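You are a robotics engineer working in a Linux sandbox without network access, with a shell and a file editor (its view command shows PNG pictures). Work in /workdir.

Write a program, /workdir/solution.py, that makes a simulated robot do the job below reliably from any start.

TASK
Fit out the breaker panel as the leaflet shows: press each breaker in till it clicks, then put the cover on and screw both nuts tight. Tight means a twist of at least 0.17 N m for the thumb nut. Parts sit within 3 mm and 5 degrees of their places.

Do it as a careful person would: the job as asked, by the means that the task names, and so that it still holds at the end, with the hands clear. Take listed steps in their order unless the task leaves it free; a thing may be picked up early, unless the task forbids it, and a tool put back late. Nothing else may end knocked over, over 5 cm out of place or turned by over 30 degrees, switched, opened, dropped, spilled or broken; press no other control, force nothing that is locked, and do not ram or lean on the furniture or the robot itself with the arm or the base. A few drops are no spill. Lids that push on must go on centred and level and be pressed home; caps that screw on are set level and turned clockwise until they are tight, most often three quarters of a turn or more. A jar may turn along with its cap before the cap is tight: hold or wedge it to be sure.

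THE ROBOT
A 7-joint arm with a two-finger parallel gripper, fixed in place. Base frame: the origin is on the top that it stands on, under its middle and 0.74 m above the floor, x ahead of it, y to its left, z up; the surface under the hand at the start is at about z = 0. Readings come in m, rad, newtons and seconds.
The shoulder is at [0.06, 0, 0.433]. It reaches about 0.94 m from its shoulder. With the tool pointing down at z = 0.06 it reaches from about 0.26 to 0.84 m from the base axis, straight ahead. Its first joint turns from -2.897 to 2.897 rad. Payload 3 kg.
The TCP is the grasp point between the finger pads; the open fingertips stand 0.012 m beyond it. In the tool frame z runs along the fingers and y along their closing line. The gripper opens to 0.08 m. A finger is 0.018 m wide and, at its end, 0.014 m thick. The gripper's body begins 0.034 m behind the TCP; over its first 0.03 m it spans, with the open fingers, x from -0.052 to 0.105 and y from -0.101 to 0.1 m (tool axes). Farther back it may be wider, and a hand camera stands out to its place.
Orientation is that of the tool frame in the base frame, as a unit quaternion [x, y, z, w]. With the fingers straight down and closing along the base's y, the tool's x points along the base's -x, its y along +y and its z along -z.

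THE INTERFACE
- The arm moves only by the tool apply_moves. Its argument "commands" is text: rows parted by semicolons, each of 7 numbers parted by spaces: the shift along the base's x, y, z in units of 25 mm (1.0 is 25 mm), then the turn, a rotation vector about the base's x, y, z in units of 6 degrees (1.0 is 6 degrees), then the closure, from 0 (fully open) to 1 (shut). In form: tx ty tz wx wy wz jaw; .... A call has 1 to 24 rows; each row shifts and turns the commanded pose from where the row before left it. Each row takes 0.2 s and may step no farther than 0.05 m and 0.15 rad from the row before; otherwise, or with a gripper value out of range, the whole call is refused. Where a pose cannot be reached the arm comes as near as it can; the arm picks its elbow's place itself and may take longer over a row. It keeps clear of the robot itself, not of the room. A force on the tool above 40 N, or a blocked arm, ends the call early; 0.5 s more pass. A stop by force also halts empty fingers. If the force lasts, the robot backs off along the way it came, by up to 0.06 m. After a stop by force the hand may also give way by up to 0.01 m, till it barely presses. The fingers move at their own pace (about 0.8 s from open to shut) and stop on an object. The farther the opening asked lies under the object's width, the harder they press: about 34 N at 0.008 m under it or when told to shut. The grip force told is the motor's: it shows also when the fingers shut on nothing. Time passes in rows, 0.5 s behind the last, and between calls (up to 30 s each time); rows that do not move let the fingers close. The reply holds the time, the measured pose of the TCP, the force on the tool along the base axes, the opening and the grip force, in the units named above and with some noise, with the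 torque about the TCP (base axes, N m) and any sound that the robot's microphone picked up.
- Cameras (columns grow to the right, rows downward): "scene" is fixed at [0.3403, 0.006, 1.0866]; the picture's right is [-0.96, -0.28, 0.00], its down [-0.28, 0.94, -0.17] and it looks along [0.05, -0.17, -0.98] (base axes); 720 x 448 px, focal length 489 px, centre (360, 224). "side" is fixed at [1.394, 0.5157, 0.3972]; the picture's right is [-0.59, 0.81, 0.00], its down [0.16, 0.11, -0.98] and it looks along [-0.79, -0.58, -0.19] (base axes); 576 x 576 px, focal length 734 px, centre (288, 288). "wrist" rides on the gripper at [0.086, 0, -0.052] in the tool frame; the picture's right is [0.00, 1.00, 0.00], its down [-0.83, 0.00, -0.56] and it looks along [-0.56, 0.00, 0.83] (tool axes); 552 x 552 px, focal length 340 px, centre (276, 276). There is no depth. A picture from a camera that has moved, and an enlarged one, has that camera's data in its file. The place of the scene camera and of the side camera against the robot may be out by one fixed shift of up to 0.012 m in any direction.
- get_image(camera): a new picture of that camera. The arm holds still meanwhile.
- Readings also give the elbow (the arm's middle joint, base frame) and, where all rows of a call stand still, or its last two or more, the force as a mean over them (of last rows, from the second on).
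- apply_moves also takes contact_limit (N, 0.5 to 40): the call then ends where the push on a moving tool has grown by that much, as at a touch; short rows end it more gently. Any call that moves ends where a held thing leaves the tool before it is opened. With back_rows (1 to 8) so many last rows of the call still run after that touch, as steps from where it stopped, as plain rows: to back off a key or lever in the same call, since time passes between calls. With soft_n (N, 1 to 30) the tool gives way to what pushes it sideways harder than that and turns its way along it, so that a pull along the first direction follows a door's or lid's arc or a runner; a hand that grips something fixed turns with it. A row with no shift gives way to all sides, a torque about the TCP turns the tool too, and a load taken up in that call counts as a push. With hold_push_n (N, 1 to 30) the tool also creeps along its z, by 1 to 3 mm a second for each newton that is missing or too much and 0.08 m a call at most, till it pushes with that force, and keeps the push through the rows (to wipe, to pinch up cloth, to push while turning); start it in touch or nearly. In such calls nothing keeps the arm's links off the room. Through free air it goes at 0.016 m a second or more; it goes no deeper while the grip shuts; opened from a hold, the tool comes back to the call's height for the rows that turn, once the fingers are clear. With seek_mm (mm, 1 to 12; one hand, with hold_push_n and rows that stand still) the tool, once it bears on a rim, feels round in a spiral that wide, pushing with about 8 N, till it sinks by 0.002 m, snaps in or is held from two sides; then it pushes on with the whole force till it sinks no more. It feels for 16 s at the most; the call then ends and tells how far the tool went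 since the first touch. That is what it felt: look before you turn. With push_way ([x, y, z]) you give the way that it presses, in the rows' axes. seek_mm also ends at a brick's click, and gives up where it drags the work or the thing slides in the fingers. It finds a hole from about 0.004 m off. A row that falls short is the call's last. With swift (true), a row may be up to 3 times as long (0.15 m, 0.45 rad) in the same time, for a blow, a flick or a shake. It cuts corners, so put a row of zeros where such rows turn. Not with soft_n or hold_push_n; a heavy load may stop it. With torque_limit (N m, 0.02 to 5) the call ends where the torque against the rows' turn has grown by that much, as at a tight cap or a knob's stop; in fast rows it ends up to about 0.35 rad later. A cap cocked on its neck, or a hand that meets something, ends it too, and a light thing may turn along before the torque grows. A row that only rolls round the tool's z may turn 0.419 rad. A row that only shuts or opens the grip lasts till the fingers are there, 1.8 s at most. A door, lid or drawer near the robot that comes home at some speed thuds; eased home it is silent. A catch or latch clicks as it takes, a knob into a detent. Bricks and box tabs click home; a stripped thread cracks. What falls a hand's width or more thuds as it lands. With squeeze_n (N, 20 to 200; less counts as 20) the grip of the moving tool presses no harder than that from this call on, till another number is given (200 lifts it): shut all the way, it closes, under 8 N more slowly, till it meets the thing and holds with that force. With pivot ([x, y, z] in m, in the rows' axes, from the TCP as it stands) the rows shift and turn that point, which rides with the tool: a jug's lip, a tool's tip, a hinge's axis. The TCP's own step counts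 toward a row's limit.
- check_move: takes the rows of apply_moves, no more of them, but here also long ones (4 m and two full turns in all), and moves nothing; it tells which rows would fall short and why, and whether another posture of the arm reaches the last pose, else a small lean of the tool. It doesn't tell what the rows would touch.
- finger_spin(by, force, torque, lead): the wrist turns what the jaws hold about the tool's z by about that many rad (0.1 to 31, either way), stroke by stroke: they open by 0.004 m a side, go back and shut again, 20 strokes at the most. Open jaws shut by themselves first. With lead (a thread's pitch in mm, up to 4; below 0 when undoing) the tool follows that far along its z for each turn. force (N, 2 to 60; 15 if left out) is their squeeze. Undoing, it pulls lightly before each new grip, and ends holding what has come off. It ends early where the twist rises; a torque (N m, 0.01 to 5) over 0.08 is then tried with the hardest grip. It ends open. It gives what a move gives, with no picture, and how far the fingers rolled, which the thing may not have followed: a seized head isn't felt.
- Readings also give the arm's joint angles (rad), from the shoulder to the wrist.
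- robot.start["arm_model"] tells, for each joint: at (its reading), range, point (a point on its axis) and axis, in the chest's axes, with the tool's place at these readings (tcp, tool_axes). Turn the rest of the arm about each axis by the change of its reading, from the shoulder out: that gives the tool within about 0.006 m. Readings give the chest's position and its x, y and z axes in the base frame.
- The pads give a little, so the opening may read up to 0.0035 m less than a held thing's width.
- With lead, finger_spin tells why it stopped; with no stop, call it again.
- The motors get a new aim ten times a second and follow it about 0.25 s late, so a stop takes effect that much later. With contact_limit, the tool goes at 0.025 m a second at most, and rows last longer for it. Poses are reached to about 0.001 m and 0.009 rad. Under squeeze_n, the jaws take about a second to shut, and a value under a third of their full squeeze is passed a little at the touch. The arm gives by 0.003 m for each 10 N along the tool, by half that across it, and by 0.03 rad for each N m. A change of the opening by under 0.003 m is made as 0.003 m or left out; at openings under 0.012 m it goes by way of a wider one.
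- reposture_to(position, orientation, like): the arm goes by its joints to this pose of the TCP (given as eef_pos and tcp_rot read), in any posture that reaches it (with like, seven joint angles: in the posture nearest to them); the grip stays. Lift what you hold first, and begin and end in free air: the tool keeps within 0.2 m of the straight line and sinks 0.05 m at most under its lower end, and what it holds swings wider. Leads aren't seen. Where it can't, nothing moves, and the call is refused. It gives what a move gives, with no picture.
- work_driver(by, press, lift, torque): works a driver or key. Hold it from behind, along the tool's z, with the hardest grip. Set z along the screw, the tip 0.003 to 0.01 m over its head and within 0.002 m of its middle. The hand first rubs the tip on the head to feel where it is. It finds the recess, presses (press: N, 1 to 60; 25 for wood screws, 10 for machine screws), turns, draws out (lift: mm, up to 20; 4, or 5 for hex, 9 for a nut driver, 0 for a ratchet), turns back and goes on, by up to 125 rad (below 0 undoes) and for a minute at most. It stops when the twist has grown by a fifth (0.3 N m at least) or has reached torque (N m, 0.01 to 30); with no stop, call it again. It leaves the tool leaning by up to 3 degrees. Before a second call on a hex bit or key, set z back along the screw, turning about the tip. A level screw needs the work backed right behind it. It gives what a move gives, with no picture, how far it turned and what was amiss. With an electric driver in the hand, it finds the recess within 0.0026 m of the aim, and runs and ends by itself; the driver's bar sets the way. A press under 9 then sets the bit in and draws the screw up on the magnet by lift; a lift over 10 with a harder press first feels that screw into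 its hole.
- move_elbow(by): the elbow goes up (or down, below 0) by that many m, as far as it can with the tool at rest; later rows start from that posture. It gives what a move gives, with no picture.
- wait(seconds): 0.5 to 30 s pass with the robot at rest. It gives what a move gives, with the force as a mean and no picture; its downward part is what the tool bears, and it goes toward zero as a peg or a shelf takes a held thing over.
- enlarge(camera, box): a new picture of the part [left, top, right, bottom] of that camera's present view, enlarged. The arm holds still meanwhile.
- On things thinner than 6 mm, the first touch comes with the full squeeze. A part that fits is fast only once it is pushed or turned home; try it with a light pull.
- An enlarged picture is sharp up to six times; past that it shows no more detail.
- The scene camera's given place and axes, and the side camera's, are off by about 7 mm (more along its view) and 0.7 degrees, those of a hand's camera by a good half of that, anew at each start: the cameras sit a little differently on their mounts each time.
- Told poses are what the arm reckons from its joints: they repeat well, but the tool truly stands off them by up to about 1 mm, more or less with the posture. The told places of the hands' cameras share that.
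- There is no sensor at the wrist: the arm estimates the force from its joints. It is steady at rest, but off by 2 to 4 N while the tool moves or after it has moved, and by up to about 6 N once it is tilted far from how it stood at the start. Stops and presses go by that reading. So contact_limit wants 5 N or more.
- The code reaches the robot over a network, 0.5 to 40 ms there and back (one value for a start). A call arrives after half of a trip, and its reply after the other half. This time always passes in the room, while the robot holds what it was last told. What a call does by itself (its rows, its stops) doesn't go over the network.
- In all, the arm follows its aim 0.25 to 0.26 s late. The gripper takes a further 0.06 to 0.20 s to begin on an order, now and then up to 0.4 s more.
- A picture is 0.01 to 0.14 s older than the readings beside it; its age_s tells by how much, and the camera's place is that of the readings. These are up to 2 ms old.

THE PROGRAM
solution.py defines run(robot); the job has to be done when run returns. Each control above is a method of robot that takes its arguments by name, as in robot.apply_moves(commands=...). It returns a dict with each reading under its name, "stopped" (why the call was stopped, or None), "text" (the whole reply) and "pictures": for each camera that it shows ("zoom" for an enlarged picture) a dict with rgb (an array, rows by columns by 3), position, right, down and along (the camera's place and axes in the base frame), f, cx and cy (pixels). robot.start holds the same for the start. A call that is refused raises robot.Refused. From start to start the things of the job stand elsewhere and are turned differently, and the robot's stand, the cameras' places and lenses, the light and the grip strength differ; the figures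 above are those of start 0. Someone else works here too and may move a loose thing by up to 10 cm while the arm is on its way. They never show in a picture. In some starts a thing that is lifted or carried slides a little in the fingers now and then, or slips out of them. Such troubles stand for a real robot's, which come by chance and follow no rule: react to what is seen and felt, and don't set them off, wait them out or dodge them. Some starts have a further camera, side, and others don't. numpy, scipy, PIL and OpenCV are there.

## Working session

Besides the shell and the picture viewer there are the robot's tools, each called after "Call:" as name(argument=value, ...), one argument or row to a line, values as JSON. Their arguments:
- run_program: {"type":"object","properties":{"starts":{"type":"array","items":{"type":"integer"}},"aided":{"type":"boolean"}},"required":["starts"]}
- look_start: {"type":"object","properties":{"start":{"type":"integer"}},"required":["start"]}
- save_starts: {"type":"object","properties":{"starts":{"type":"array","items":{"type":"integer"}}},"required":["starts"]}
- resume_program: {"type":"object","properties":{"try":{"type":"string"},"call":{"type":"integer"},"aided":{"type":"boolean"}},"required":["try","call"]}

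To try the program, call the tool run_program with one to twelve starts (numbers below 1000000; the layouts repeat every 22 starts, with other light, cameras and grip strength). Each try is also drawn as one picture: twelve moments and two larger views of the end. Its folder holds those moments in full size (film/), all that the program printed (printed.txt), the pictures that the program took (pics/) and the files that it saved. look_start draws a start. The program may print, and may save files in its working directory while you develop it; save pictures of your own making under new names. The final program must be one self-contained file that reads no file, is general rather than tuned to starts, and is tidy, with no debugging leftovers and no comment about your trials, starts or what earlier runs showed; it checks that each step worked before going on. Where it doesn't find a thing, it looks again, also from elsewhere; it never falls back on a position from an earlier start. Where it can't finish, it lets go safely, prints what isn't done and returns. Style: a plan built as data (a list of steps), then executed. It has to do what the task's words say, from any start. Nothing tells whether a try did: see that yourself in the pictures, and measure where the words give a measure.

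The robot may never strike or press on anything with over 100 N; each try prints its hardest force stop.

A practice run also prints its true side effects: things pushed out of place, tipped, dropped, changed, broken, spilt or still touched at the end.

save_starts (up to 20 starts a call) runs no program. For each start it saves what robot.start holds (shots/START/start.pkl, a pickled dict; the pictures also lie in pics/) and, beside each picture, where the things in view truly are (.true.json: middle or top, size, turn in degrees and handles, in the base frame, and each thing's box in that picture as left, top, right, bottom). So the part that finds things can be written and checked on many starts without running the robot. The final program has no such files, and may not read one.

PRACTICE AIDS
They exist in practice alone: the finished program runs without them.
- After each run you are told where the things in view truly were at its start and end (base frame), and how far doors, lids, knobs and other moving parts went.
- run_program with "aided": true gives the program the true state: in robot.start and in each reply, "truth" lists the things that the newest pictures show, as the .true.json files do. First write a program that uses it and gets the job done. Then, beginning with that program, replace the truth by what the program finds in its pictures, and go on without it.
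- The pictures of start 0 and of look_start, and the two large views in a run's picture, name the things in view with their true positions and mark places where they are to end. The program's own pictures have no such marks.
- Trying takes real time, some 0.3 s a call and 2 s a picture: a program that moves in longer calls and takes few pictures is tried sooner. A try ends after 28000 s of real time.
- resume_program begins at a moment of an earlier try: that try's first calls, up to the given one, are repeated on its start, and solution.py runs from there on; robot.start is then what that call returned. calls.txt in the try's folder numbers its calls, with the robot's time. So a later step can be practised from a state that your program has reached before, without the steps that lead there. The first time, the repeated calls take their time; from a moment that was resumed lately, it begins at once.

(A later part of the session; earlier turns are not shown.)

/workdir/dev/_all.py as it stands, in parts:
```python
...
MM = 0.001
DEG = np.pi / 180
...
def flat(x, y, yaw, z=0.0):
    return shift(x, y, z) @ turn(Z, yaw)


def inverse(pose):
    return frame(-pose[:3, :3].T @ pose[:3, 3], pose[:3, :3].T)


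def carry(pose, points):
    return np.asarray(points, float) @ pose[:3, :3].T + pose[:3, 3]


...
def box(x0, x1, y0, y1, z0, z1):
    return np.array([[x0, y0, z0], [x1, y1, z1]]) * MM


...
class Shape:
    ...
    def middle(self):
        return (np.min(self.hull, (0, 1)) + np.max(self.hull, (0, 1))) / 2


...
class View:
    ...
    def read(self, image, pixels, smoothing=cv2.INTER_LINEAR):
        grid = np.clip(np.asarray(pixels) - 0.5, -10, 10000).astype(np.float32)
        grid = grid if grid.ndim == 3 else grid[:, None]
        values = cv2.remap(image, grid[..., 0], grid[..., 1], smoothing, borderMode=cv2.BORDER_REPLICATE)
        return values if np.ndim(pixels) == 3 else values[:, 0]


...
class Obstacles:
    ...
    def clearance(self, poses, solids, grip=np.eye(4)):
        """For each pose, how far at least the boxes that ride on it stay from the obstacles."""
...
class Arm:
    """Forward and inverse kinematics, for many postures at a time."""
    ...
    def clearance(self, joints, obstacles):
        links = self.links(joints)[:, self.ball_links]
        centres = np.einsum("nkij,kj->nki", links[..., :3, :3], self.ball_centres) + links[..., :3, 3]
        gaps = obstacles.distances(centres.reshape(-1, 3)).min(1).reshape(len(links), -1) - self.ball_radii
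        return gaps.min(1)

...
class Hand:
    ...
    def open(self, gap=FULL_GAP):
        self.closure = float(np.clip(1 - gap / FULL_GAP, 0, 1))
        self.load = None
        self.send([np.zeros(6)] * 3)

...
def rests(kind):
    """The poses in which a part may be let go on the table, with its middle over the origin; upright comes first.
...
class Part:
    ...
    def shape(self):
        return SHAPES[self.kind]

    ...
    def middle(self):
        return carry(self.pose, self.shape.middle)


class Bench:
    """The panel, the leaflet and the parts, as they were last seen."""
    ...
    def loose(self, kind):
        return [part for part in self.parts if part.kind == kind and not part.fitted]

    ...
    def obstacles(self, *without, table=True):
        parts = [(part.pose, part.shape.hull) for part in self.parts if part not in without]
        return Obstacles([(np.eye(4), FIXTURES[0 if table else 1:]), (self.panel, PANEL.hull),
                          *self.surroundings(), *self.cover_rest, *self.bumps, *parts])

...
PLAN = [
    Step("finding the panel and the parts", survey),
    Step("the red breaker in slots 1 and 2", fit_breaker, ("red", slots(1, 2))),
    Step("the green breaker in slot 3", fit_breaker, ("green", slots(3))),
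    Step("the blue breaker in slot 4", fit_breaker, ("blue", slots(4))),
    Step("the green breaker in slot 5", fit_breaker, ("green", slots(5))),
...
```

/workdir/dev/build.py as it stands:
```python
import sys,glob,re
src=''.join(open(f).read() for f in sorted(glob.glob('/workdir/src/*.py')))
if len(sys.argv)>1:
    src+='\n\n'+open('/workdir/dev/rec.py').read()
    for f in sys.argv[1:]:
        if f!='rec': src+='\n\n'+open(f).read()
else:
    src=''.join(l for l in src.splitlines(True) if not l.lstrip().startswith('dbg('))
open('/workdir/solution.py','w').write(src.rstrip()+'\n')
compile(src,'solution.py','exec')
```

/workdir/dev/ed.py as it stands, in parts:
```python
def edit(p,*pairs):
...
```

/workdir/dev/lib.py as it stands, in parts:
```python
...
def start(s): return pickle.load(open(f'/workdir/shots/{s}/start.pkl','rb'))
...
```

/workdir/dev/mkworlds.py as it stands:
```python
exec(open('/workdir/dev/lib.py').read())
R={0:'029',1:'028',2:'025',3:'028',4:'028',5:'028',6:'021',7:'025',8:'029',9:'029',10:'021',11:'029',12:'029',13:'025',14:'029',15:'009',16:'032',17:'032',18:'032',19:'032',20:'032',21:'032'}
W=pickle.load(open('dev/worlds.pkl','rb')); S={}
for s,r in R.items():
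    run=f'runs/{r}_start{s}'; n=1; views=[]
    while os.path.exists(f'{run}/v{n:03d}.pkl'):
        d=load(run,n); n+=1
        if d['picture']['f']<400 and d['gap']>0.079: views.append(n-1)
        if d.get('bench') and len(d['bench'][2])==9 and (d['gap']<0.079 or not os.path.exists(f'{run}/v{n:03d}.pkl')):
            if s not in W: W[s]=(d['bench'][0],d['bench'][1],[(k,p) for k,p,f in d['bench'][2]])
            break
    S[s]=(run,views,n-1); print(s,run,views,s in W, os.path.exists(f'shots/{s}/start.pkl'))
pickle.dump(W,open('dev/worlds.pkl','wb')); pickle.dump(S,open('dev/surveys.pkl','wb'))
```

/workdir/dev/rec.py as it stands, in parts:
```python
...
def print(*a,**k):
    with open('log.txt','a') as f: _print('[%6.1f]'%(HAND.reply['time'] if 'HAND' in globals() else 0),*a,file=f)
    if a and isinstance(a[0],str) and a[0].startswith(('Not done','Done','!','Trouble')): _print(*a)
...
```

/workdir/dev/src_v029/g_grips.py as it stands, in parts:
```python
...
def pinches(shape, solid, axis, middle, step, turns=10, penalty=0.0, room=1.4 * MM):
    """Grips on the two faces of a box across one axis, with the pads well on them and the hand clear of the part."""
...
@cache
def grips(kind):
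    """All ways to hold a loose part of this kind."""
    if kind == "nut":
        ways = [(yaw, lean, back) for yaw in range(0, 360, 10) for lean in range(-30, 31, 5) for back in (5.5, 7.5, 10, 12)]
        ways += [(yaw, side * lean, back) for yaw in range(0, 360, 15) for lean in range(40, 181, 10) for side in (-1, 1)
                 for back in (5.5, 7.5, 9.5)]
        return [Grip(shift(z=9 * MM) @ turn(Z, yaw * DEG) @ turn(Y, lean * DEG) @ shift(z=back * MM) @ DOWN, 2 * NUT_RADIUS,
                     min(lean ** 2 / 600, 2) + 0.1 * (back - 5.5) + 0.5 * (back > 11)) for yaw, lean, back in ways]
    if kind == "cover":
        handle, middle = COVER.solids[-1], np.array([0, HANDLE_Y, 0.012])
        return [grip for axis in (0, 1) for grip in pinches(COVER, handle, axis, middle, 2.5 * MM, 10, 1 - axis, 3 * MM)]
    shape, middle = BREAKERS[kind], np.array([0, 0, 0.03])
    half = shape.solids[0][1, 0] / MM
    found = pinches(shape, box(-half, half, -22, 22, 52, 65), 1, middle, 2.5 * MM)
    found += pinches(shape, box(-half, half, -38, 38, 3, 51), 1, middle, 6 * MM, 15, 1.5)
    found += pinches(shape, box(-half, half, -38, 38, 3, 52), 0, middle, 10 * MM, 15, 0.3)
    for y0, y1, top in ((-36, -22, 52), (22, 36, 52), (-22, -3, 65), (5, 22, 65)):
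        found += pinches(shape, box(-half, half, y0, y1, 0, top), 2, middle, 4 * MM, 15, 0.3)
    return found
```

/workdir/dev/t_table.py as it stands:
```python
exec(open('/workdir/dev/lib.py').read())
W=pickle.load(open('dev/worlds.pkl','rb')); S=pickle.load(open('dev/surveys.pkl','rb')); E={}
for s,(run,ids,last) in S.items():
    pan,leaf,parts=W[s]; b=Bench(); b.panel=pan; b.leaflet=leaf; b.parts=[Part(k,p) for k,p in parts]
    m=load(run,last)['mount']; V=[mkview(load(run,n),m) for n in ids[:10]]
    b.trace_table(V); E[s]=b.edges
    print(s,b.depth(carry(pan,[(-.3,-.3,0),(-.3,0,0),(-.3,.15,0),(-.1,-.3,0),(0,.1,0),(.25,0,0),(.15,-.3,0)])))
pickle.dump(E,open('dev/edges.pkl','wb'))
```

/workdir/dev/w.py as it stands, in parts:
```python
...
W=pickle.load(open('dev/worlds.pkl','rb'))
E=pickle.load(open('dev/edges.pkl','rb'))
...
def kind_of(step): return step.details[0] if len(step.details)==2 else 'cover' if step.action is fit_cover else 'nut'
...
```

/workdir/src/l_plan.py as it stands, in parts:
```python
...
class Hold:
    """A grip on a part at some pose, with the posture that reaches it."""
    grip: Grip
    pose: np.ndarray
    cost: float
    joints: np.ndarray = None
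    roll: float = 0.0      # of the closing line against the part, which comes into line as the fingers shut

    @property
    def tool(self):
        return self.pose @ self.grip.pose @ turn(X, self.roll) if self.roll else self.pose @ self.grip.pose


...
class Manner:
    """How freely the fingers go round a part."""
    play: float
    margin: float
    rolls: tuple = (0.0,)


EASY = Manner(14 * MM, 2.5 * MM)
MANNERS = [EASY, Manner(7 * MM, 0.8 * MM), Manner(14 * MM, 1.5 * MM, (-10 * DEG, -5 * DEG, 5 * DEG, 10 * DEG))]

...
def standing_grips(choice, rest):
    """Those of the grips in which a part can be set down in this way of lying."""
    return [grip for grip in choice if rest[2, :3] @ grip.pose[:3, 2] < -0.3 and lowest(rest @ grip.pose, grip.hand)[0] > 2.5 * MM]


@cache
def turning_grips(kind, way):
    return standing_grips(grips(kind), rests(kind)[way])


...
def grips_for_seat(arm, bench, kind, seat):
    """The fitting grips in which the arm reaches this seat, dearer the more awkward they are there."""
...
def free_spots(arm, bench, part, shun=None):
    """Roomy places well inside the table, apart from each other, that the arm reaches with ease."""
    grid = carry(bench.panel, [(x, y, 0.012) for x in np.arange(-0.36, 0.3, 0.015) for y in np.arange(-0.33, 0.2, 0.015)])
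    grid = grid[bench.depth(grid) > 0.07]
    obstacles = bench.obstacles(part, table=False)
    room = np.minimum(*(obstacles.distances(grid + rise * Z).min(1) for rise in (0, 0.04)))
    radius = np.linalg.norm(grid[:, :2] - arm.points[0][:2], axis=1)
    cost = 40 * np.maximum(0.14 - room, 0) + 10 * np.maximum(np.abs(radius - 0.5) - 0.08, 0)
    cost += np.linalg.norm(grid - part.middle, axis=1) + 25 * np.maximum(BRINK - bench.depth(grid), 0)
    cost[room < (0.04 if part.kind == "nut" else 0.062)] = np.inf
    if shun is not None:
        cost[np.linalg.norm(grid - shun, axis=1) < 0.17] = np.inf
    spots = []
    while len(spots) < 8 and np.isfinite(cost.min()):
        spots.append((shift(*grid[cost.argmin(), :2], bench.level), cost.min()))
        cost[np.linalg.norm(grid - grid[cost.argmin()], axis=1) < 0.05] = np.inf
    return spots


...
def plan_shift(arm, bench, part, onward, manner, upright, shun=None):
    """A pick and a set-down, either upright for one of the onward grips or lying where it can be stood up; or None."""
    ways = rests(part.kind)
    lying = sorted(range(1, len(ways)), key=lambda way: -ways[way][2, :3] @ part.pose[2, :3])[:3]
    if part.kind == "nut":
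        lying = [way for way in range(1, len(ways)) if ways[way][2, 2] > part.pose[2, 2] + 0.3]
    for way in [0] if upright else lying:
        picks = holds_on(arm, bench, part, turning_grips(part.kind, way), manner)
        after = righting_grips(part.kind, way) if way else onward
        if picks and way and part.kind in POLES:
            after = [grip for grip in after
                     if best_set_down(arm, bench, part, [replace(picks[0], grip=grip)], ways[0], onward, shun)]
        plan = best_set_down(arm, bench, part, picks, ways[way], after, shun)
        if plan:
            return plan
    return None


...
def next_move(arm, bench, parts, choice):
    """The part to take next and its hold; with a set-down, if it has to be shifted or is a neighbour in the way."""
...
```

```bash
cd /workdir && cat > /tmp/e5.py <<'EOF'
exec(open('/workdir/dev/ed.py').read())
edit('g_grips.py',
('''def grips(kind):
    """All ways to hold a loose part of this kind."""''','''def grips(kind, fine=False):
    """All ways to hold a loose part of this kind; a breaker's lie closer together if fine is set."""'''),
(('    found = pinches(shape, box(-half, half, -22','    return found'),'''    turns = 5 if fine else 15
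    found = pinches(shape, box(-half, half, -22, 22, 52, 65), 1, middle, 2.5 * MM, min(turns, 10))
    found += pinches(shape, box(-half, half, -38, 38, 3, 51), 1, middle, 6 * MM, turns, 1.5)
    found += pinches(shape, box(-half, half, -38, 38, 3, 52), 0, middle, 10 * MM, 15, 0.3)
    for y0, y1, top in ((-36, -22, 52), (22, 36, 52), (-22, -3, 65), (5, 22, 65)):
        found += pinches(shape, box(-half, half, y0, y1, 0, top), 2, middle, 4 * MM, turns, 0.3)
'''))
edit('l_plan.py',
('''    rolls: tuple = (0.0,)
''','''    fine: bool = False
    rolls: tuple = (0.0,)
'''),
('''MANNERS = [EASY, Manner(7 * MM, 0.8 * MM), Manner(14 * MM, 1.5 * MM, (-10 * DEG, -5 * DEG, 5 * DEG, 10 * DEG))]''',
'''MANNERS = [EASY, Manner(11 * MM, 2 * MM, True), Manner(7 * MM, 0.8 * MM, True),
           Manner(14 * MM, 1.5 * MM, True, (-10 * DEG, -5 * DEG, 5 * DEG, 10 * DEG))]'''),
('''def turning_grips(kind, way):
    return standing_grips(grips(kind), rests(kind)[way])''','''def turning_grips(kind, way, fine=False):
    return standing_grips(grips(kind, fine), rests(kind)[way])'''),
('turning_grips(part.kind, way), manner)','turning_grips(part.kind, way, manner.fine), manner)'),
('for x in np.arange(-0.36, 0.3, 0.015) for y in np.arange(-0.33, 0.2, 0.015)','for x in np.arange(-0.36, 0.2, 0.015) for y in np.arange(-0.36, 0.2, 0.015)'),
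('''    roll: float = 0.0      # of the closing line against the part, which comes into line as the fingers shut''','''    roll: float = 0.0      # of the closing line against the part'''))
EOF
python3 /tmp/e5.py; cat > dev/t_rand.py <<'EOF'
exec(open('/workdir/dev/w.py').read())
def play(b,arm,tag):
    pan=b.panel; out=[]; bad=False
    for step in PLAN[1:]:
        kind=kind_of(step); seat=step.details[-1]; L=b.loose(kind)
        if kind in('cover',): L[0].pose=pan@seat; L[0].fitted=True; continue
        choice=grips_for_seat(arm,b,kind,seat); txt=''; part=L[0]
        for n in range(7):
            if kind=='nut' and FASTNUT and n==1: break
            mv=next_move(arm,b,sorted(L,key=lambda p:np.linalg.norm(p.middle-carry(pan,seat[:3,3]))),choice)
            if not mv:
                txt+=' STUCK'+str([(carry(inverse(pan),p.middle)[:2].round(2),round(np.linalg.norm(p.middle[:2]),3)) for p in L]); bad=True
                pickle.dump((b,kind,seat,tag),open('dev/stuck/%s_%s.pkl'%(tag,kind),'wb')); break
            p,a,c=mv; txt+=' '+(p.kind[0].upper() if p.kind!=kind else '')+('T' if a.grip.play<.008 else 'f' if a.grip.play<.012 else 'R' if a.roll else '')+'%d'%round(a.grip.width*1000)
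            if p.kind==kind: part=p
            if c is None: break
            p.pose=c.pose
        else: txt+=' LOOP'; bad=True; pickle.dump((b,kind,seat,tag),open('dev/stuck/%s_%s.pkl'%(tag,kind),'wb'))
        part.pose=pan@seat; part.fitted=True; out.append(kind[0]+':'+txt)
    print(tag,'BAD' if bad else 'ok',' | '.join(out),flush=True)
FASTNUT=True
os.makedirs('dev/stuck',exist_ok=True)
if __name__=='__main__':
  for n in map(int,sys.argv[1:]):
    s=n%22; rng=np.random.default_rng(n); pan,leaf,parts=W[s]; b=Bench(); b.panel=pan; b.leaflet=leaf; b.edges=E[s]; arm=Arm(start(s))
    b.parts=[Part(k,p) for k,p in parts]
    if n>=22:
        rest=[p for p in b.parts if p.kind!='cover']; b.parts=[p for p in b.parts if p.kind=='cover']
        for p in rest:
            while True:
                way=0 if p.kind=='nut' or rng.random()<.1 else rng.integers(1,3)
                p.pose=pan@flat(rng.uniform(-.35,.15),rng.uniform(-.28,.16),rng.uniform(0,7))@rests(p.kind)[way]
                if .27<np.linalg.norm(p.middle[:2])<.89 and b.obstacles(table=False).clearance(p.pose,p.shape.hull)[0]>.018: break
            b.parts.append(p)
    play(b,arm,n)
EOF
export OMP_NUM_THREADS=1 OPENBLAS_NUM_THREADS=1; (timeout 560 python3 dev/t_rand.py 19 0 1 3 4 5 8 9 13 14 > /tmp/pa.txt 2>&1 &) ; timeout 560 python3 dev/t_rand.py 6 15 12 20 21 2 7 10 11 16 > /tmp/pb.txt 2>&1; sleep 5; cat /tmp/pa.txt /tmp/pb.txt | cut -c1-210
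```

```text
19 ok r: 65 44 44 | g: 65 44 44 | b: 44 44 | g: f65 44 44 | y: 44 44 | b: 65 44 44 | n: 24 | n: 24
0 ok r: 44 44 | g: 44 | b: 65 44 44 | g: 44 44 | y: 44 44 | b: R44 44 44 | n: 24 | n: 24
Traceback (most recent call last):
  File "/workdir/dev/t_rand.py", line 35, in <module>
    play(b,arm,n)
    ~~~~^^^^^^^^^
  File "/workdir/dev/t_rand.py", line 7, in play
    choice=grips_for_seat(arm,b,kind,seat); txt=''; part=L[0]
                                                         ~^^^
IndexError: list index out of range
6 ok r: 65 44 44 | g: 44 44 | b: 44 | g: 65 44 44 | y: 65 44 44 | b: 44 44 | n: 24 | n: 24
15 ok r: 44 44 | g: 52 44 44 | b: 44 44 | g: 65 44 44 | y: 44 44 | b: 76 44 44 | n: 24 | n: 24
12 ok r: 44 44 | g: 44 44 | b: 76 44 | g: 44 44 44 | y: 76 44 | b: 44 44 | n: 24 | n: 24
20 ok r: 65 44 44 | g: 44 44 | b: 44 | g: 44 44 | y: 44 44 | b: 65 44 44 | n: 24 | n: 24
21 ok r: 44 44 | g: 44 44 | b: 24 44 | g: 65 44 44 | y: 65 44 44 | b: 65 44 44 | n: 24 | n: 24
2 ok r: 44 44 | g: 44 44 | b: 44 44 | g: 65 44 44 | y: 76 44 | b: 44 44 | n: 24 | n: 24
7 ok r: 44 44 | g: 44 44 | b: 44 44 | g: 44 44 | y: 44 44 | b: 44 44 | n: 24 | n: 24
10 ok r: 44 44 | g: 44 44 | b: 76 44 | g: 44 44 | y: 44 44 | b: 76 44 44 | n: 24 | n: 24
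11 ok r: 65 44 44 | g: 44 44 | b: 44 44 | g: 65 44 44 | y: 65 44 44 | b: 65 44 44 | n: 24 | n: 24
16 ok r: 44 44 | g: 44 44 | b: 44 44 | g: 44 44 | y: 65 44 44 | b: 44 44 | n: 24 | n: 24
```

```bash
cd /workdir && sed -i 's/if s not in W: W\[s\]=/W[s]=/' dev/mkworlds.py && python3 dev/mkworlds.py > /dev/null && python3 dev/t_table.py > /dev/null && python3 dev/build.py rec && export OMP_NUM_THREADS=1 OPENBLAS_NUM_THREADS=1 && (nohup nice -n 19 python3 dev/t_rand.py 1 3 4 5 8 9 13 14 17 18 $(seq 22 87) > /tmp/rand.txt 2>&1 &)
```

```text
(no output)
```

Call:
run_program(
  starts=[12,11,19,20,21,16],
  aided=true,
)

```text
start 12: the program ran to its end; ended at 1213 s after 579 calls; force stops 0; side effects: none; picture: runs/033_start12/film.png
truly, at the start (base frame, m): panel cover middle [0.305, 0.212, 0.03], turned -166.0 degrees; red double breaker middle [0.401, 0.744, 0.025], turned -129.0 degrees; green breaker middle [0.381, 0.624, 0.012], turned -82.0 degrees; blue breaker middle [0.173, 0.591, 0.012], turned 163.0 degrees; green breaker middle [0.046, 0.621, 0.012], turned 124.0 degrees; yellow double breaker middle [0.096, 0.333, 0.025], turned 72.0 degrees; blue breaker middle [0.079, 0.471, 0.012], turned -56.0 degrees; thumb nut middle [0.256, 0.658, 0.007], turned -104.0 degrees; thumb nut middle [0.163, 0.423, 0.007], turned 173.0 degrees; panel leaflet middle [0.566, 0.45, 0.133], turned -91.0 degrees; cover rest middle [0.305, 0.212, 0.009], turned -76.0 degrees; blue knob middle [0.365, 0.035, 0.019], turned 90.0 degrees; blue cartridge middle [0.275, 0.035, 0.027], turned -20.0 degrees; red knob middle [0.365, -0.05, 0.019], turned 90.0 degrees; red cartridge middle [0.275, -0.04, 0.027], turned -70.0 degrees; bonnet nut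 middle [0.19, 0.035, 0.006], turned 90.0 degrees
truly, at the end (base frame, m): panel cover middle [0.295, 0.45, 0.079], turned -90.0 degrees; red double breaker middle [0.295, 0.526, 0.051], turned -90.0 degrees; green breaker middle [0.295, 0.437, 0.051], turned -90.0 degrees; blue breaker middle [0.295, 0.463, 0.051], turned -90.0 degrees; green breaker middle [0.295, 0.488, 0.051], turned -90.0 degrees; yellow double breaker middle [0.295, 0.399, 0.051], turned -90.0 degrees; blue breaker middle [0.295, 0.361, 0.051], turned -90.0 degrees; thumb nut middle [0.234, 0.53, 0.076], turned -118.0 degrees; thumb nut middle [0.356, 0.4, 0.076], turned 123.0 degrees; panel leaflet middle [0.566, 0.45, 0.133], turned -91.0 degrees; cover rest middle [0.306, 0.212, 0.009], turned -76.0 degrees; blue knob middle [0.365, 0.035, 0.019], turned 90.0 degrees; blue cartridge middle [0.275, 0.035, 0.027], turned -20.0 degrees; bonnet nut middle [0.19, 0.035, 0.006], turned 90.0 degrees
Done: the panel is fitted out.

start 11: the program ran to its end; ended at 1475 s after 723 calls; force stops 0; side effects: none; picture: runs/033_start11/film.png
truly, at the start (base frame, m): panel cover middle [0.26, -0.024, 0.03], turned -175.0 degrees; red double breaker middle [0.146, 0.436, 0.025], turned -87.0 degrees; green breaker middle [0.378, 0.508, 0.012], turned -135.0 degrees; blue breaker middle [0.042, 0.528, 0.012], turned 9.0 degrees; green breaker middle [0.199, 0.596, 0.012], turned 13.0 degrees; yellow double breaker middle [0.119, 0.308, 0.025], turned 31.0 degrees; blue breaker middle [0.26, 0.479, 0.012], turned 11.0 degrees; thumb nut middle [0.394, 0.409, 0.007], turned 180.0 degrees; thumb nut middle [0.409, 0.117, 0.007], turned 77.0 degrees; panel leaflet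 middle [0.556, 0.241, 0.133], turned -92.0 degrees
truly, at the end (base frame, m): panel cover middle [0.296, 0.25, 0.079], turned -90.0 degrees; red double breaker middle [0.295, 0.326, 0.051], turned -90.0 degrees; green breaker middle [0.295, 0.237, 0.051], turned -90.0 degrees; blue breaker middle [0.295, 0.263, 0.051], turned -90.0 degrees; green breaker middle [0.295, 0.288, 0.051], turned -90.0 degrees; yellow double breaker middle [0.295, 0.199, 0.051], turned -90.0 degrees; blue breaker middle [0.295, 0.161, 0.051], turned -90.0 degrees; thumb nut middle [0.234, 0.33, 0.076], turned -164.0 degrees; thumb nut middle [0.356, 0.2, 0.076], turned 54.0 degrees; panel leaflet middle [0.556, 0.241, 0.133], turned -92.0 degrees; cover rest middle [0.26, -0.024, 0.009], turned -85.0 degrees; blue knob middle [0.365, -0.165, 0.019], turned 90.0 degrees; blue cartridge middle [0.275, -0.165, 0.027], turned -20.0 degrees
Trouble with the green breaker in slot 3: the green part has fallen.
Trouble with the green breaker in slot 3: the green part has fallen.
Trouble with the front nut: the nut part has fallen.
Trouble with the front nut: the nut part has fallen.
Done: the panel is fitted out.

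start 19: the program ran to its end; ended at 1327 s after 662 calls; force stops 0; side effects: none; picture: runs/033_start19/film.png
truly, at the start (base frame, m): panel cover middle [0.291, 0.027, 0.03], turned 137.0 degrees; red double breaker middle [0.569, 0.564, 0.025], turned 77.0 degrees; green breaker middle [0.714, 0.248, 0.012], turned -118.0 degrees; blue breaker middle [0.644, 0.325, 0.012], turned -29.0 degrees; green breaker middle [0.844, 0.299, 0.012], turned -12.0 degrees; yellow double breaker middle [0.411, 0.425, 0.025], turned -162.0 degrees; blue breaker middle [0.689, 0.473, 0.012], turned -163.0 degrees; thumb nut middle [0.518, 0.4, 0.007], turned 106.0 degrees; thumb nut middle [0.568, 0.067, 0.007], turned -130.0 degrees; panel leaflet middle [0.711, -0.02, 0.133], turned -136.0 degrees; cover rest middle [0.291, 0.027, 0.009], turned -133.0 degrees
truly, at the end (base frame, m): panel cover middle [0.528, 0.18, 0.079], turned -135.0 degrees; red double breaker middle [0.581, 0.234, 0.051], turned -135.0 degrees; green breaker middle [0.554, 0.207, 0.051], turned -135.0 degrees; blue breaker middle [0.464, 0.117, 0.051], turned -135.0 degrees; green breaker middle [0.518, 0.171, 0.051], turned -135.0 degrees; yellow double breaker middle [0.491, 0.144, 0.051], turned -135.0 degrees; blue breaker middle [0.536, 0.189, 0.051], turned -135.0 degrees; thumb nut middle [0.54, 0.28, 0.076], turned 79.0 degrees; thumb nut middle [0.535, 0.102, 0.076], turned 166.0 degrees; panel leaflet middle [0.711, -0.02, 0.133], turned -136.0 degrees; cover rest middle [0.291, 0.027, 0.009], turned -133.0 degrees; blue knob middle [0.283, -0.163, 0.019], turned 45.0 degrees; blue cartridge middle [0.219, -0.099, 0.027], turned -65.0 degrees; bonnet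 nut middle [0.159, -0.039, 0.006], turned 45.0 degrees
Done: the panel is fitted out.

start 20: the program ran to its end; ended at 1552 s after 729 calls; force stops 0; side effects: none; picture: runs/033_start20/film.png
truly, at the start (base frame, m): panel cover middle [0.023, -0.274, 0.03], turned 94.0 degrees; red double breaker middle [0.677, -0.408, 0.025], turned -167.0 degrees; green breaker middle [0.523, -0.432, 0.012], turned 24.0 degrees; blue breaker middle [0.295, -0.188, 0.037], turned -89.0 degrees; green breaker middle [0.453, -0.008, 0.012], turned 55.0 degrees; yellow double breaker middle [0.532, -0.271, 0.025], turned -5.0 degrees; blue breaker middle [0.431, -0.129, 0.012], turned -65.0 degrees; thumb nut middle [0.148, -0.205, 0.007], turned -129.0 degrees; thumb nut middle [0.335, -0.13, 0.007], turned -167.0 degrees; panel leaflet middle [0.245, -0.56, 0.133], turned 179.0 degrees
truly, at the end (base frame, m): panel cover middle [0.3, -0.296, 0.079], turned -180.0 degrees; red double breaker middle [0.376, -0.295, 0.051], turned 180.0 degrees; green breaker middle [0.338, -0.295, 0.051], turned 180.0 degrees; blue breaker middle [0.313, -0.295, 0.051], turned 180.0 degrees; green breaker middle [0.287, -0.295, 0.051], turned -180.0 degrees; yellow double breaker middle [0.249, -0.295, 0.051], turned 180.0 degrees; blue breaker middle [0.211, -0.295, 0.051], turned 180.0 degrees; thumb nut middle [0.25, -0.356, 0.076], turned 114.0 degrees; thumb nut middle [0.38, -0.234, 0.076], turned 4.0 degrees; panel leaflet middle [0.245, -0.56, 0.133], turned 179.0 degrees; cover rest middle [0.023, -0.274, 0.009], turned -176.0 degrees; blue knob middle [-0.115, -0.365, 0.019], turned 0.0 degrees; blue cartridge middle [-0.115, -0.275, 0.027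], turned -110.0 degrees; bonnet nut middle [-0.115, -0.19, 0.006], turned 0.0 degrees
Trouble with the green breaker in slot 3: the green part has fallen.
Trouble with the green breaker in slot 3: the green part has fallen.
Trouble with the yellow breaker in slots 6 and 7: the yellow part has fallen.
Trouble with the blue breaker in slot 8: the blue part has fallen.
Trouble with the blue breaker in slot 8: the blue part has fallen.
Trouble with the back nut: no clear way for the arm.
Done: the panel is fitted out.

start 21: the program ran to its end; ended at 3543 s after 1959 calls; force stops 0; side effects: none; picture: runs/033_start21/film.png
truly, at the start (base frame, m): panel cover middle [0.328, -0.025, 0.03], turned 123.0 degrees; red double breaker middle [0.537, 0.404, 0.025], turned 49.0 degrees; green breaker middle [0.352, 0.316, 0.012], turned 81.0 degrees; blue breaker middle [0.654, 0.342, 0.012], turned 109.0 degrees; green breaker middle [0.773, 0.21, 0.012], turned 114.0 degrees; yellow double breaker middle [0.395, 0.203, 0.025], turned -119.0 degrees; blue breaker middle [0.827, 0.351, 0.037], turned 128.0 degrees; thumb nut middle [0.672, 0.191, 0.007], turned 66.0 degrees; thumb nut middle [0.449, 0.289, 0.007], turned -21.0 degrees; panel leaflet middle [0.626, -0.102, 0.133], turned -131.0 degrees; cover rest middle [0.328, -0.025, 0.009], turned -147.0 degrees
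truly, at the end (base frame, m): panel cover middle [0.328, -0.025, 0.03], turned 123.0 degrees; red double breaker middle [0.581, 0.163, 0.051], turned -135.0 degrees; green breaker middle [0.554, 0.137, 0.051], turned -135.0 degrees; blue breaker middle [0.536, 0.119, 0.051], turned -135.0 degrees; green breaker middle [0.518, 0.101, 0.051], turned -135.0 degrees; yellow double breaker middle [0.491, 0.074, 0.051], turned -135.0 degrees; blue breaker middle [0.827, 0.351, 0.037], turned 128.0 degrees; thumb nut middle [0.672, 0.191, 0.007], turned 66.0 degrees; thumb nut middle [0.449, 0.289, 0.007], turned -21.0 degrees; ridge cap middle [0.972, 0.335, 0.013], turned -45.0 degrees; chimney roof middle [1.021, 0.385, 0.018], turned -45.0 degrees; yard sign middle [1.088, 0.218, 0.018], turned -123.0 degrees; cooler roof middle [1.085, 0.449, 0.016], turned -45.0 degrees; model tree middle [1.139, 0.269, 0.038], turned -135.0 degrees; porch canopy middle [1.193, 0.323, 0.028], turned -135.0 degrees; panel leaflet middle [0.626, -0.102, 0.133], turned -131.0 degrees
Trouble with the yellow breaker in slots 6 and 7: it does not sit in its place.
Trouble with the blue breaker in slot 8: the blue part could not be taken up.
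Trouble with the blue breaker in slot 8: the blue part could not be taken up.
Trouble with the blue breaker in slot 8: the blue part could not be taken up.
Trouble with the blue breaker in slot 8: the blue part could not be taken up.
Trouble with the blue breaker in slot 8: the blue part could not be taken up.
Trouble with the blue breaker in slot 8: the blue part could not be taken up.
Trouble with the blue breaker in slot 8: the blue part could not be taken up.
Trouble with the blue breaker in slot 8: the blue part could not be taken up.
Not done: the blue breaker in slot 8, the cover, the front nut, the back nut.

start 16: the program ran to its end; ended at 1171 s after 571 calls; force stops 0; side effects: none; picture: runs/033_start16/film.png
truly, at the start (base frame, m): panel cover middle [0.271, -0.157, 0.03], turned 56.0 degrees; red double breaker middle [0.699, -0.014, 0.025], turned -158.0 degrees; green breaker middle [0.802, -0.353, 0.012], turned 177.0 degrees; blue breaker middle [0.792, -0.203, 0.012], turned 138.0 degrees; green breaker middle [0.559, 0.011, 0.012], turned 168.0 degrees; yellow double breaker middle [0.811, -0.083, 0.025], turned 76.0 degrees; blue breaker middle [0.554, -0.095, 0.012], turned 127.0 degrees; thumb nut middle [0.698, -0.23, 0.007], turned -43.0 degrees; thumb nut middle [0.583, -0.368, 0.007], turned 12.0 degrees; panel leaflet middle [0.509, -0.509, 0.133], turned -178.0 degrees; cover rest middle [0.271, -0.157, 0.009], turned 146.0 degrees; blue knob middle [0.085, -0.315, 0.019], turned 0.0 degrees; blue cartridge middle [0.085, -0.225, 0.027], turned -110.0 degrees; bonnet nut middle [0.085, -0.14, 0.006], turned 0.0 degrees
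truly, at the end (base frame, m): panel cover middle [0.5, -0.245, 0.079], turned -180.0 degrees; red double breaker middle [0.576, -0.245, 0.051], turned 180.0 degrees; green breaker middle [0.487, -0.245, 0.051], turned 180.0 degrees; blue breaker middle [0.411, -0.245, 0.051], turned 180.0 degrees; green breaker middle [0.538, -0.245, 0.051], turned 180.0 degrees; yellow double breaker middle [0.449, -0.245, 0.051], turned 180.0 degrees; blue breaker middle [0.513, -0.245, 0.051], turned 180.0 degrees; thumb nut middle [0.58, -0.184, 0.076], turned -53.0 degrees; thumb nut middle [0.45, -0.306, 0.076], turned -37.0 degrees; panel leaflet middle [0.509, -0.509, 0.133], turned -178.0 degrees; cover rest middle [0.271, -0.157, 0.009], turned 146.0 degrees; blue knob middle [0.085, -0.315, 0.019], turned 0.0 degrees; blue cartridge middle [0.085, -0.225, 0.027], turned -110.0 degrees; bonnet nut middle [0.085, -0.14, 0.006], turned 0.0 degrees
Done: the panel is fitted out.
```

```bash
cd /workdir; cat /tmp/rand.txt | cut -c1-200 | grep -v " ok " ; grep -c ok /tmp/rand.txt; L=runs/033_start21/log.txt; n=$(grep -n "does not sit" $L | cut -d: -f1); sed -n "$((n-16)),$((n+34))p" $L | cut -c1-200; echo; L=runs/033_start20/log.txt; n=$(grep -n "no clear way" $L | cut -d: -f1); sed -n "$((n-8)),$((n+14))p" $L | cut -c1-200
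```

```text
76
[ 617.2]   hover v 74 True 0.618 [ 0.28  0.39 -0.49 -0.01 -0.02  0.2 ]
[ 624.0]   shut 0.044 41.7 [-0.8 -1.   0.4] [-0.17 -0.09 -0.12 -0.07 -0.45  0.21]
[ 626.2]   in hand v 75 0.807 376 [-0.11 -0.21 -0.58  0.05 -0.01  0.07] gap 0.044 [-1.  -1.8 -3.2]
[ 639.4]   in hand v 76 0.66 376 [ 0.22 -0.04 -0.16 -0.02 -0.24  0.15] gap 0.044 [ 0.2  0.  -3.1]
[ 639.4]   panel 0.952 494 [-0.3   0.03  0.02 -0.    0.   -0.06]
[ 645.5]   in hand v 77 0.742 376 [-0.1   0.16  0.1   0.2   0.3  -0.31] gap 0.044 [-0.2  1.  -3.5]
[ 645.5]   panel 0.861 437 [-0.3   0.2  -0.22 -0.    0.01 -0.05]
[ 647.5]    [apply_moves t=649.4] stopped in row 6: the force on the tool changed by as much as was asked; the commanded pose now lies on the row's line, as far along as the tool got STOPPED [-0.6, -1
[ 650.5]   touch 1.297 [ 0.2 -1.  -1.1]
[ 656.1]    [apply_moves t=657.0] heard: snap  [-8.6, -2.0, 22.3]
[ 657.0]   pressed True 0.197 [-8.6 -2.  22.3]
[ 663.7] after yellow v 78 0.733 314 [-1.36 -0.94  1.48 -0.67  1.66 -0.1 ]
[ 675.7]    groups 3 [(3, array([0.489, 0.074, 0.07 ]))]
[ 675.7]     tumbled 0.804 [0.33, 0.33, 0.27, 0.27, 0.27, 0.26, 0.22, 0.21] 0.464 597
[ 712.6]    groups 3 [(3, array([0.489, 0.074, 0.07 ]))]
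[ 712.6]     tumbled 0.803 [0.39, 0.32, 0.27, 0.24, 0.24, 0.22, 0.22, 0.21] 0.546 634
[ 757.5] Trouble with the yellow breaker in slots 6 and 7: it does not sit in its place.
[ 759.7] grips for seat [np.float64(0.0), np.float64(0.53)] 2
[ 771.6]    groups 3 [(3, array([0.489, 0.075, 0.068]))]
[ 771.6]     tumbled 0.837 [0.54, 0.52, 0.33, 0.31, 0.24, 0.22, 0.21, 0.2] 0.708 753
[ 771.6]    made out yellow 0.538 False [0.4904 0.0736 0.0509] 0.005
[ 771.6] pick yellow w 0.044 lean 0.005 cost 0.305 play 0.014 roll 0.0 at [0.4904 0.0736 0.0509] astray
[ 788.4]   hover v 106 True 1.0 [0. 0. 0. 0. 0. 0.]
[ 795.8]   shut 0.044 41.9 [-3.6 -0.6  2.2] [ 0.48 -0.34  0.72 -0.27 -0.24 -0.34]
[ 795.8]   lift [0.   0.   0.09]
[ 795.8]    [apply_moves t=799.0] heard: pop  [-0.6, -1.2, -4.2]
[ 799.0]   in hand v 107 0.65 375 [-0.84 -0.19 -0.7   0.14  0.22  0.5 ] gap 0.044 [-0.6 -1.2 -4.2]
[ 802.0]   in hand v 108 0.674 375 [ 0.16 -0.07 -0.15 -0.1  -0.26  0.15] gap 0.044 [-0.4 -0.3 -4.9]
[ 802.0]   panel 0.935 497 [-0.48  0.1  -0.16 -0.    0.   -0.04]
[ 808.1]   in hand v 109 0.704 375 [-0.07  0.1   0.07  0.19  0.27 -0.17] gap 0.044 [ 0.1 -1.8 -1.4]
[ 808.1]   panel 0.824 438 [-0.33  0.21  0.19 -0.01  0.   -0.02]
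[ 810.3]    [apply_moves t=812.1] stopped in row 6: the force on the tool changed by as much as was asked; the commanded pose now lies on the row's line, as far along as the tool got STOPPED [-0.8, -1
[ 813.3]   touch 1.118 [-1.1 -0.9  0.4]
[ 818.9]    [apply_moves t=819.8] heard: snap  [-8.2, -3.2, 25.0]
[ 819.8]   pressed True -0.382 [-8.2 -3.2 25. ]
[ 826.7] after yellow v 110 0.719 309 [ 0.24 -0.81  0.75 -0.7  -0.16  0.06]
[ 826.7] grips for seat [np.float64(0.0), np.float64(0.65)] 2
[ 862.1]    groups 3 [(3, array([0.826, 0.35 , 0.058]))]
[ 862.1]     tumbled 0.756 [0.58, 0.57, 0.57, 0.35, 0.32, 0.2, 0.18, 0.17] 0.782 629
[ 862.1]    made out blue 0.579 True [0.8267 0.3507 0.0368] 0.006
[ 862.1] pick blue w 0.025 lean 29.999 cost 1.178 play 0.014 roll 0.0 at [0.8267 0.3507 0.0368] 
[ 880.1]   hover v 123 False 1.0 [0. 0. 0. 0. 0. 0.]
[ 893.1]    groups 3 [(3, array([0.827, 0.35 , 0.059]))]
[ 893.1]     tumbled 0.744 [0.5, 0.5, 0.49, 0.35, 0.23, 0.21, 0.2, 0.17] 0.734 537
[ 893.1]    made out blue 0.5 True [0.8266 0.3505 0.0368] 0.008
[ 893.1] pick blue w 0.025 lean 29.999 cost 1.344 play 0.014 roll 0.0 at [0.8266 0.3505 0.0368] 
[ 913.2]   hover v 128 False 1.0 [0. 0. 0. 0. 0. 0.]
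[ 925.5]    groups 3 [(3, array([0.826, 0.351, 0.06 ]))]
[ 925.5]     tumbled 0.733 [0.47, 0.46, 0.4, 0.37, 0.36, 0.27, 0.25, 0.15] 0.69 544
[ 925.5]    made out blue 0.471 True [0.8265 0.3508 0.0375] 0.008
[ 925.5] pick blue w 0.025 lean 30.0 cost 1.325 play 0.014 roll 0.0 at [0.8265 0.3508 0.0375] 

[1241.0]   nut at 125 0.941 [ 0.15 -0.08  0.58  0.01  0.02 -0.  ]
[1242.0]    [finger_spin t=1258.1] fingers rolled: 1.85 | strokes: 3 | stopped: the twist at the wrist rose to the torque asked for STOPPED [0.0, 0.2, -2.1]
[1261.8] after nut v 126 0.917 48 [ 0.14 -0.76  1.55  0.01  0.01  0.  ]
[1261.8] grips for seat [0.0, 0.2, 0.45, 1.15, 0.0, 0.2] 144
[1261.8] pick nut w 0.024 lean 10.009 cost 2.726 play 0.014 roll 0.0 at [ 0.1475 -0.2054  0.0077] 
[1276.0]   hover v 127 True 0.636 [ 0.71 -0.78 -0.11 -0.    0.    0.  ]
[1282.8]   shut 0.024 44.0 [-0.8  0.4 -0.3] [ 0.68 -0.41 -0.96 -0.03  0.06 -0.03]
[1285.0]   in hand v 128 1.0 64 [-1.35 -0.07  1.12  0.22  0.62  0.06] gap 0.024 [ 0.  -0.3 -1.3]
[1285.0] Trouble with the back nut: no clear way for the arm.
[1315.2]   slid? 0.121 0.977 [-0.3   0.01  2.52 -0.12  0.68 -0.03]
[1315.2]   in hand v 129 0.977 63 [-0.3   0.01  2.52 -0.12  0.68 -0.03] gap 0.023 [-1.3 -0.3 -0.7]
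[1319.6]    [apply_moves t=1321.4] stopped in row 6: the force on the tool changed by as much as was asked; the commanded pose now lies on the row's line, as far along as the tool got STOPPED [0.3, 0.
[1322.5]   put [-0.5763  0.0472 -0.3051] [0.3 0.7 0.6]
[1326.5]   stands v 130 True 0.785 [-0.37 -0.74 -0.03  0.    0.    0.  ]
[1326.5] grips for seat [0.0, 0.2, 0.45, 1.15, 0.0, 0.2] 144
[1326.5] pick nut w 0.024 lean 0.002 cost 0.289 play 0.014 roll 0.0 at [ 0.4799 -0.0862  0.0072] 
[1334.9]   hover v 131 True 0.907 [-0.34  0.55 -0.05 -0.   -0.01  0.  ]
[1341.6]   shut 0.024 44.2 [-1.2  0.4 -0.1] [-0.63  0.85 -0.03  0.2   0.31  0.02]
[1343.8]   in hand v 132 0.998 62 [ 0.03 -0.09  0.61  0.01 -0.6   0.01] gap 0.024 [-0.7 -0.4 -0.8]
[1354.1]   in hand v 133 0.959 62 [ 0.06  0.01 -0.08  0.02  0.52  0.  ] gap 0.024 [1.1 1.3 0.3]
[1354.1]   panel 0.889 12 [ 0.26  0.14  0.04  0.    0.   -0.  ]
[1355.7]   in hand v 134 0.948 62 [ 0.03  0.01 -0.02  0.03  0.07  0.  ] gap 0.024 [-0.7  0.2 -1.3]
[1355.7]   panel 0.917 12 [ 0.32  0.15  0.05  0.    0.   -0.  ]
```

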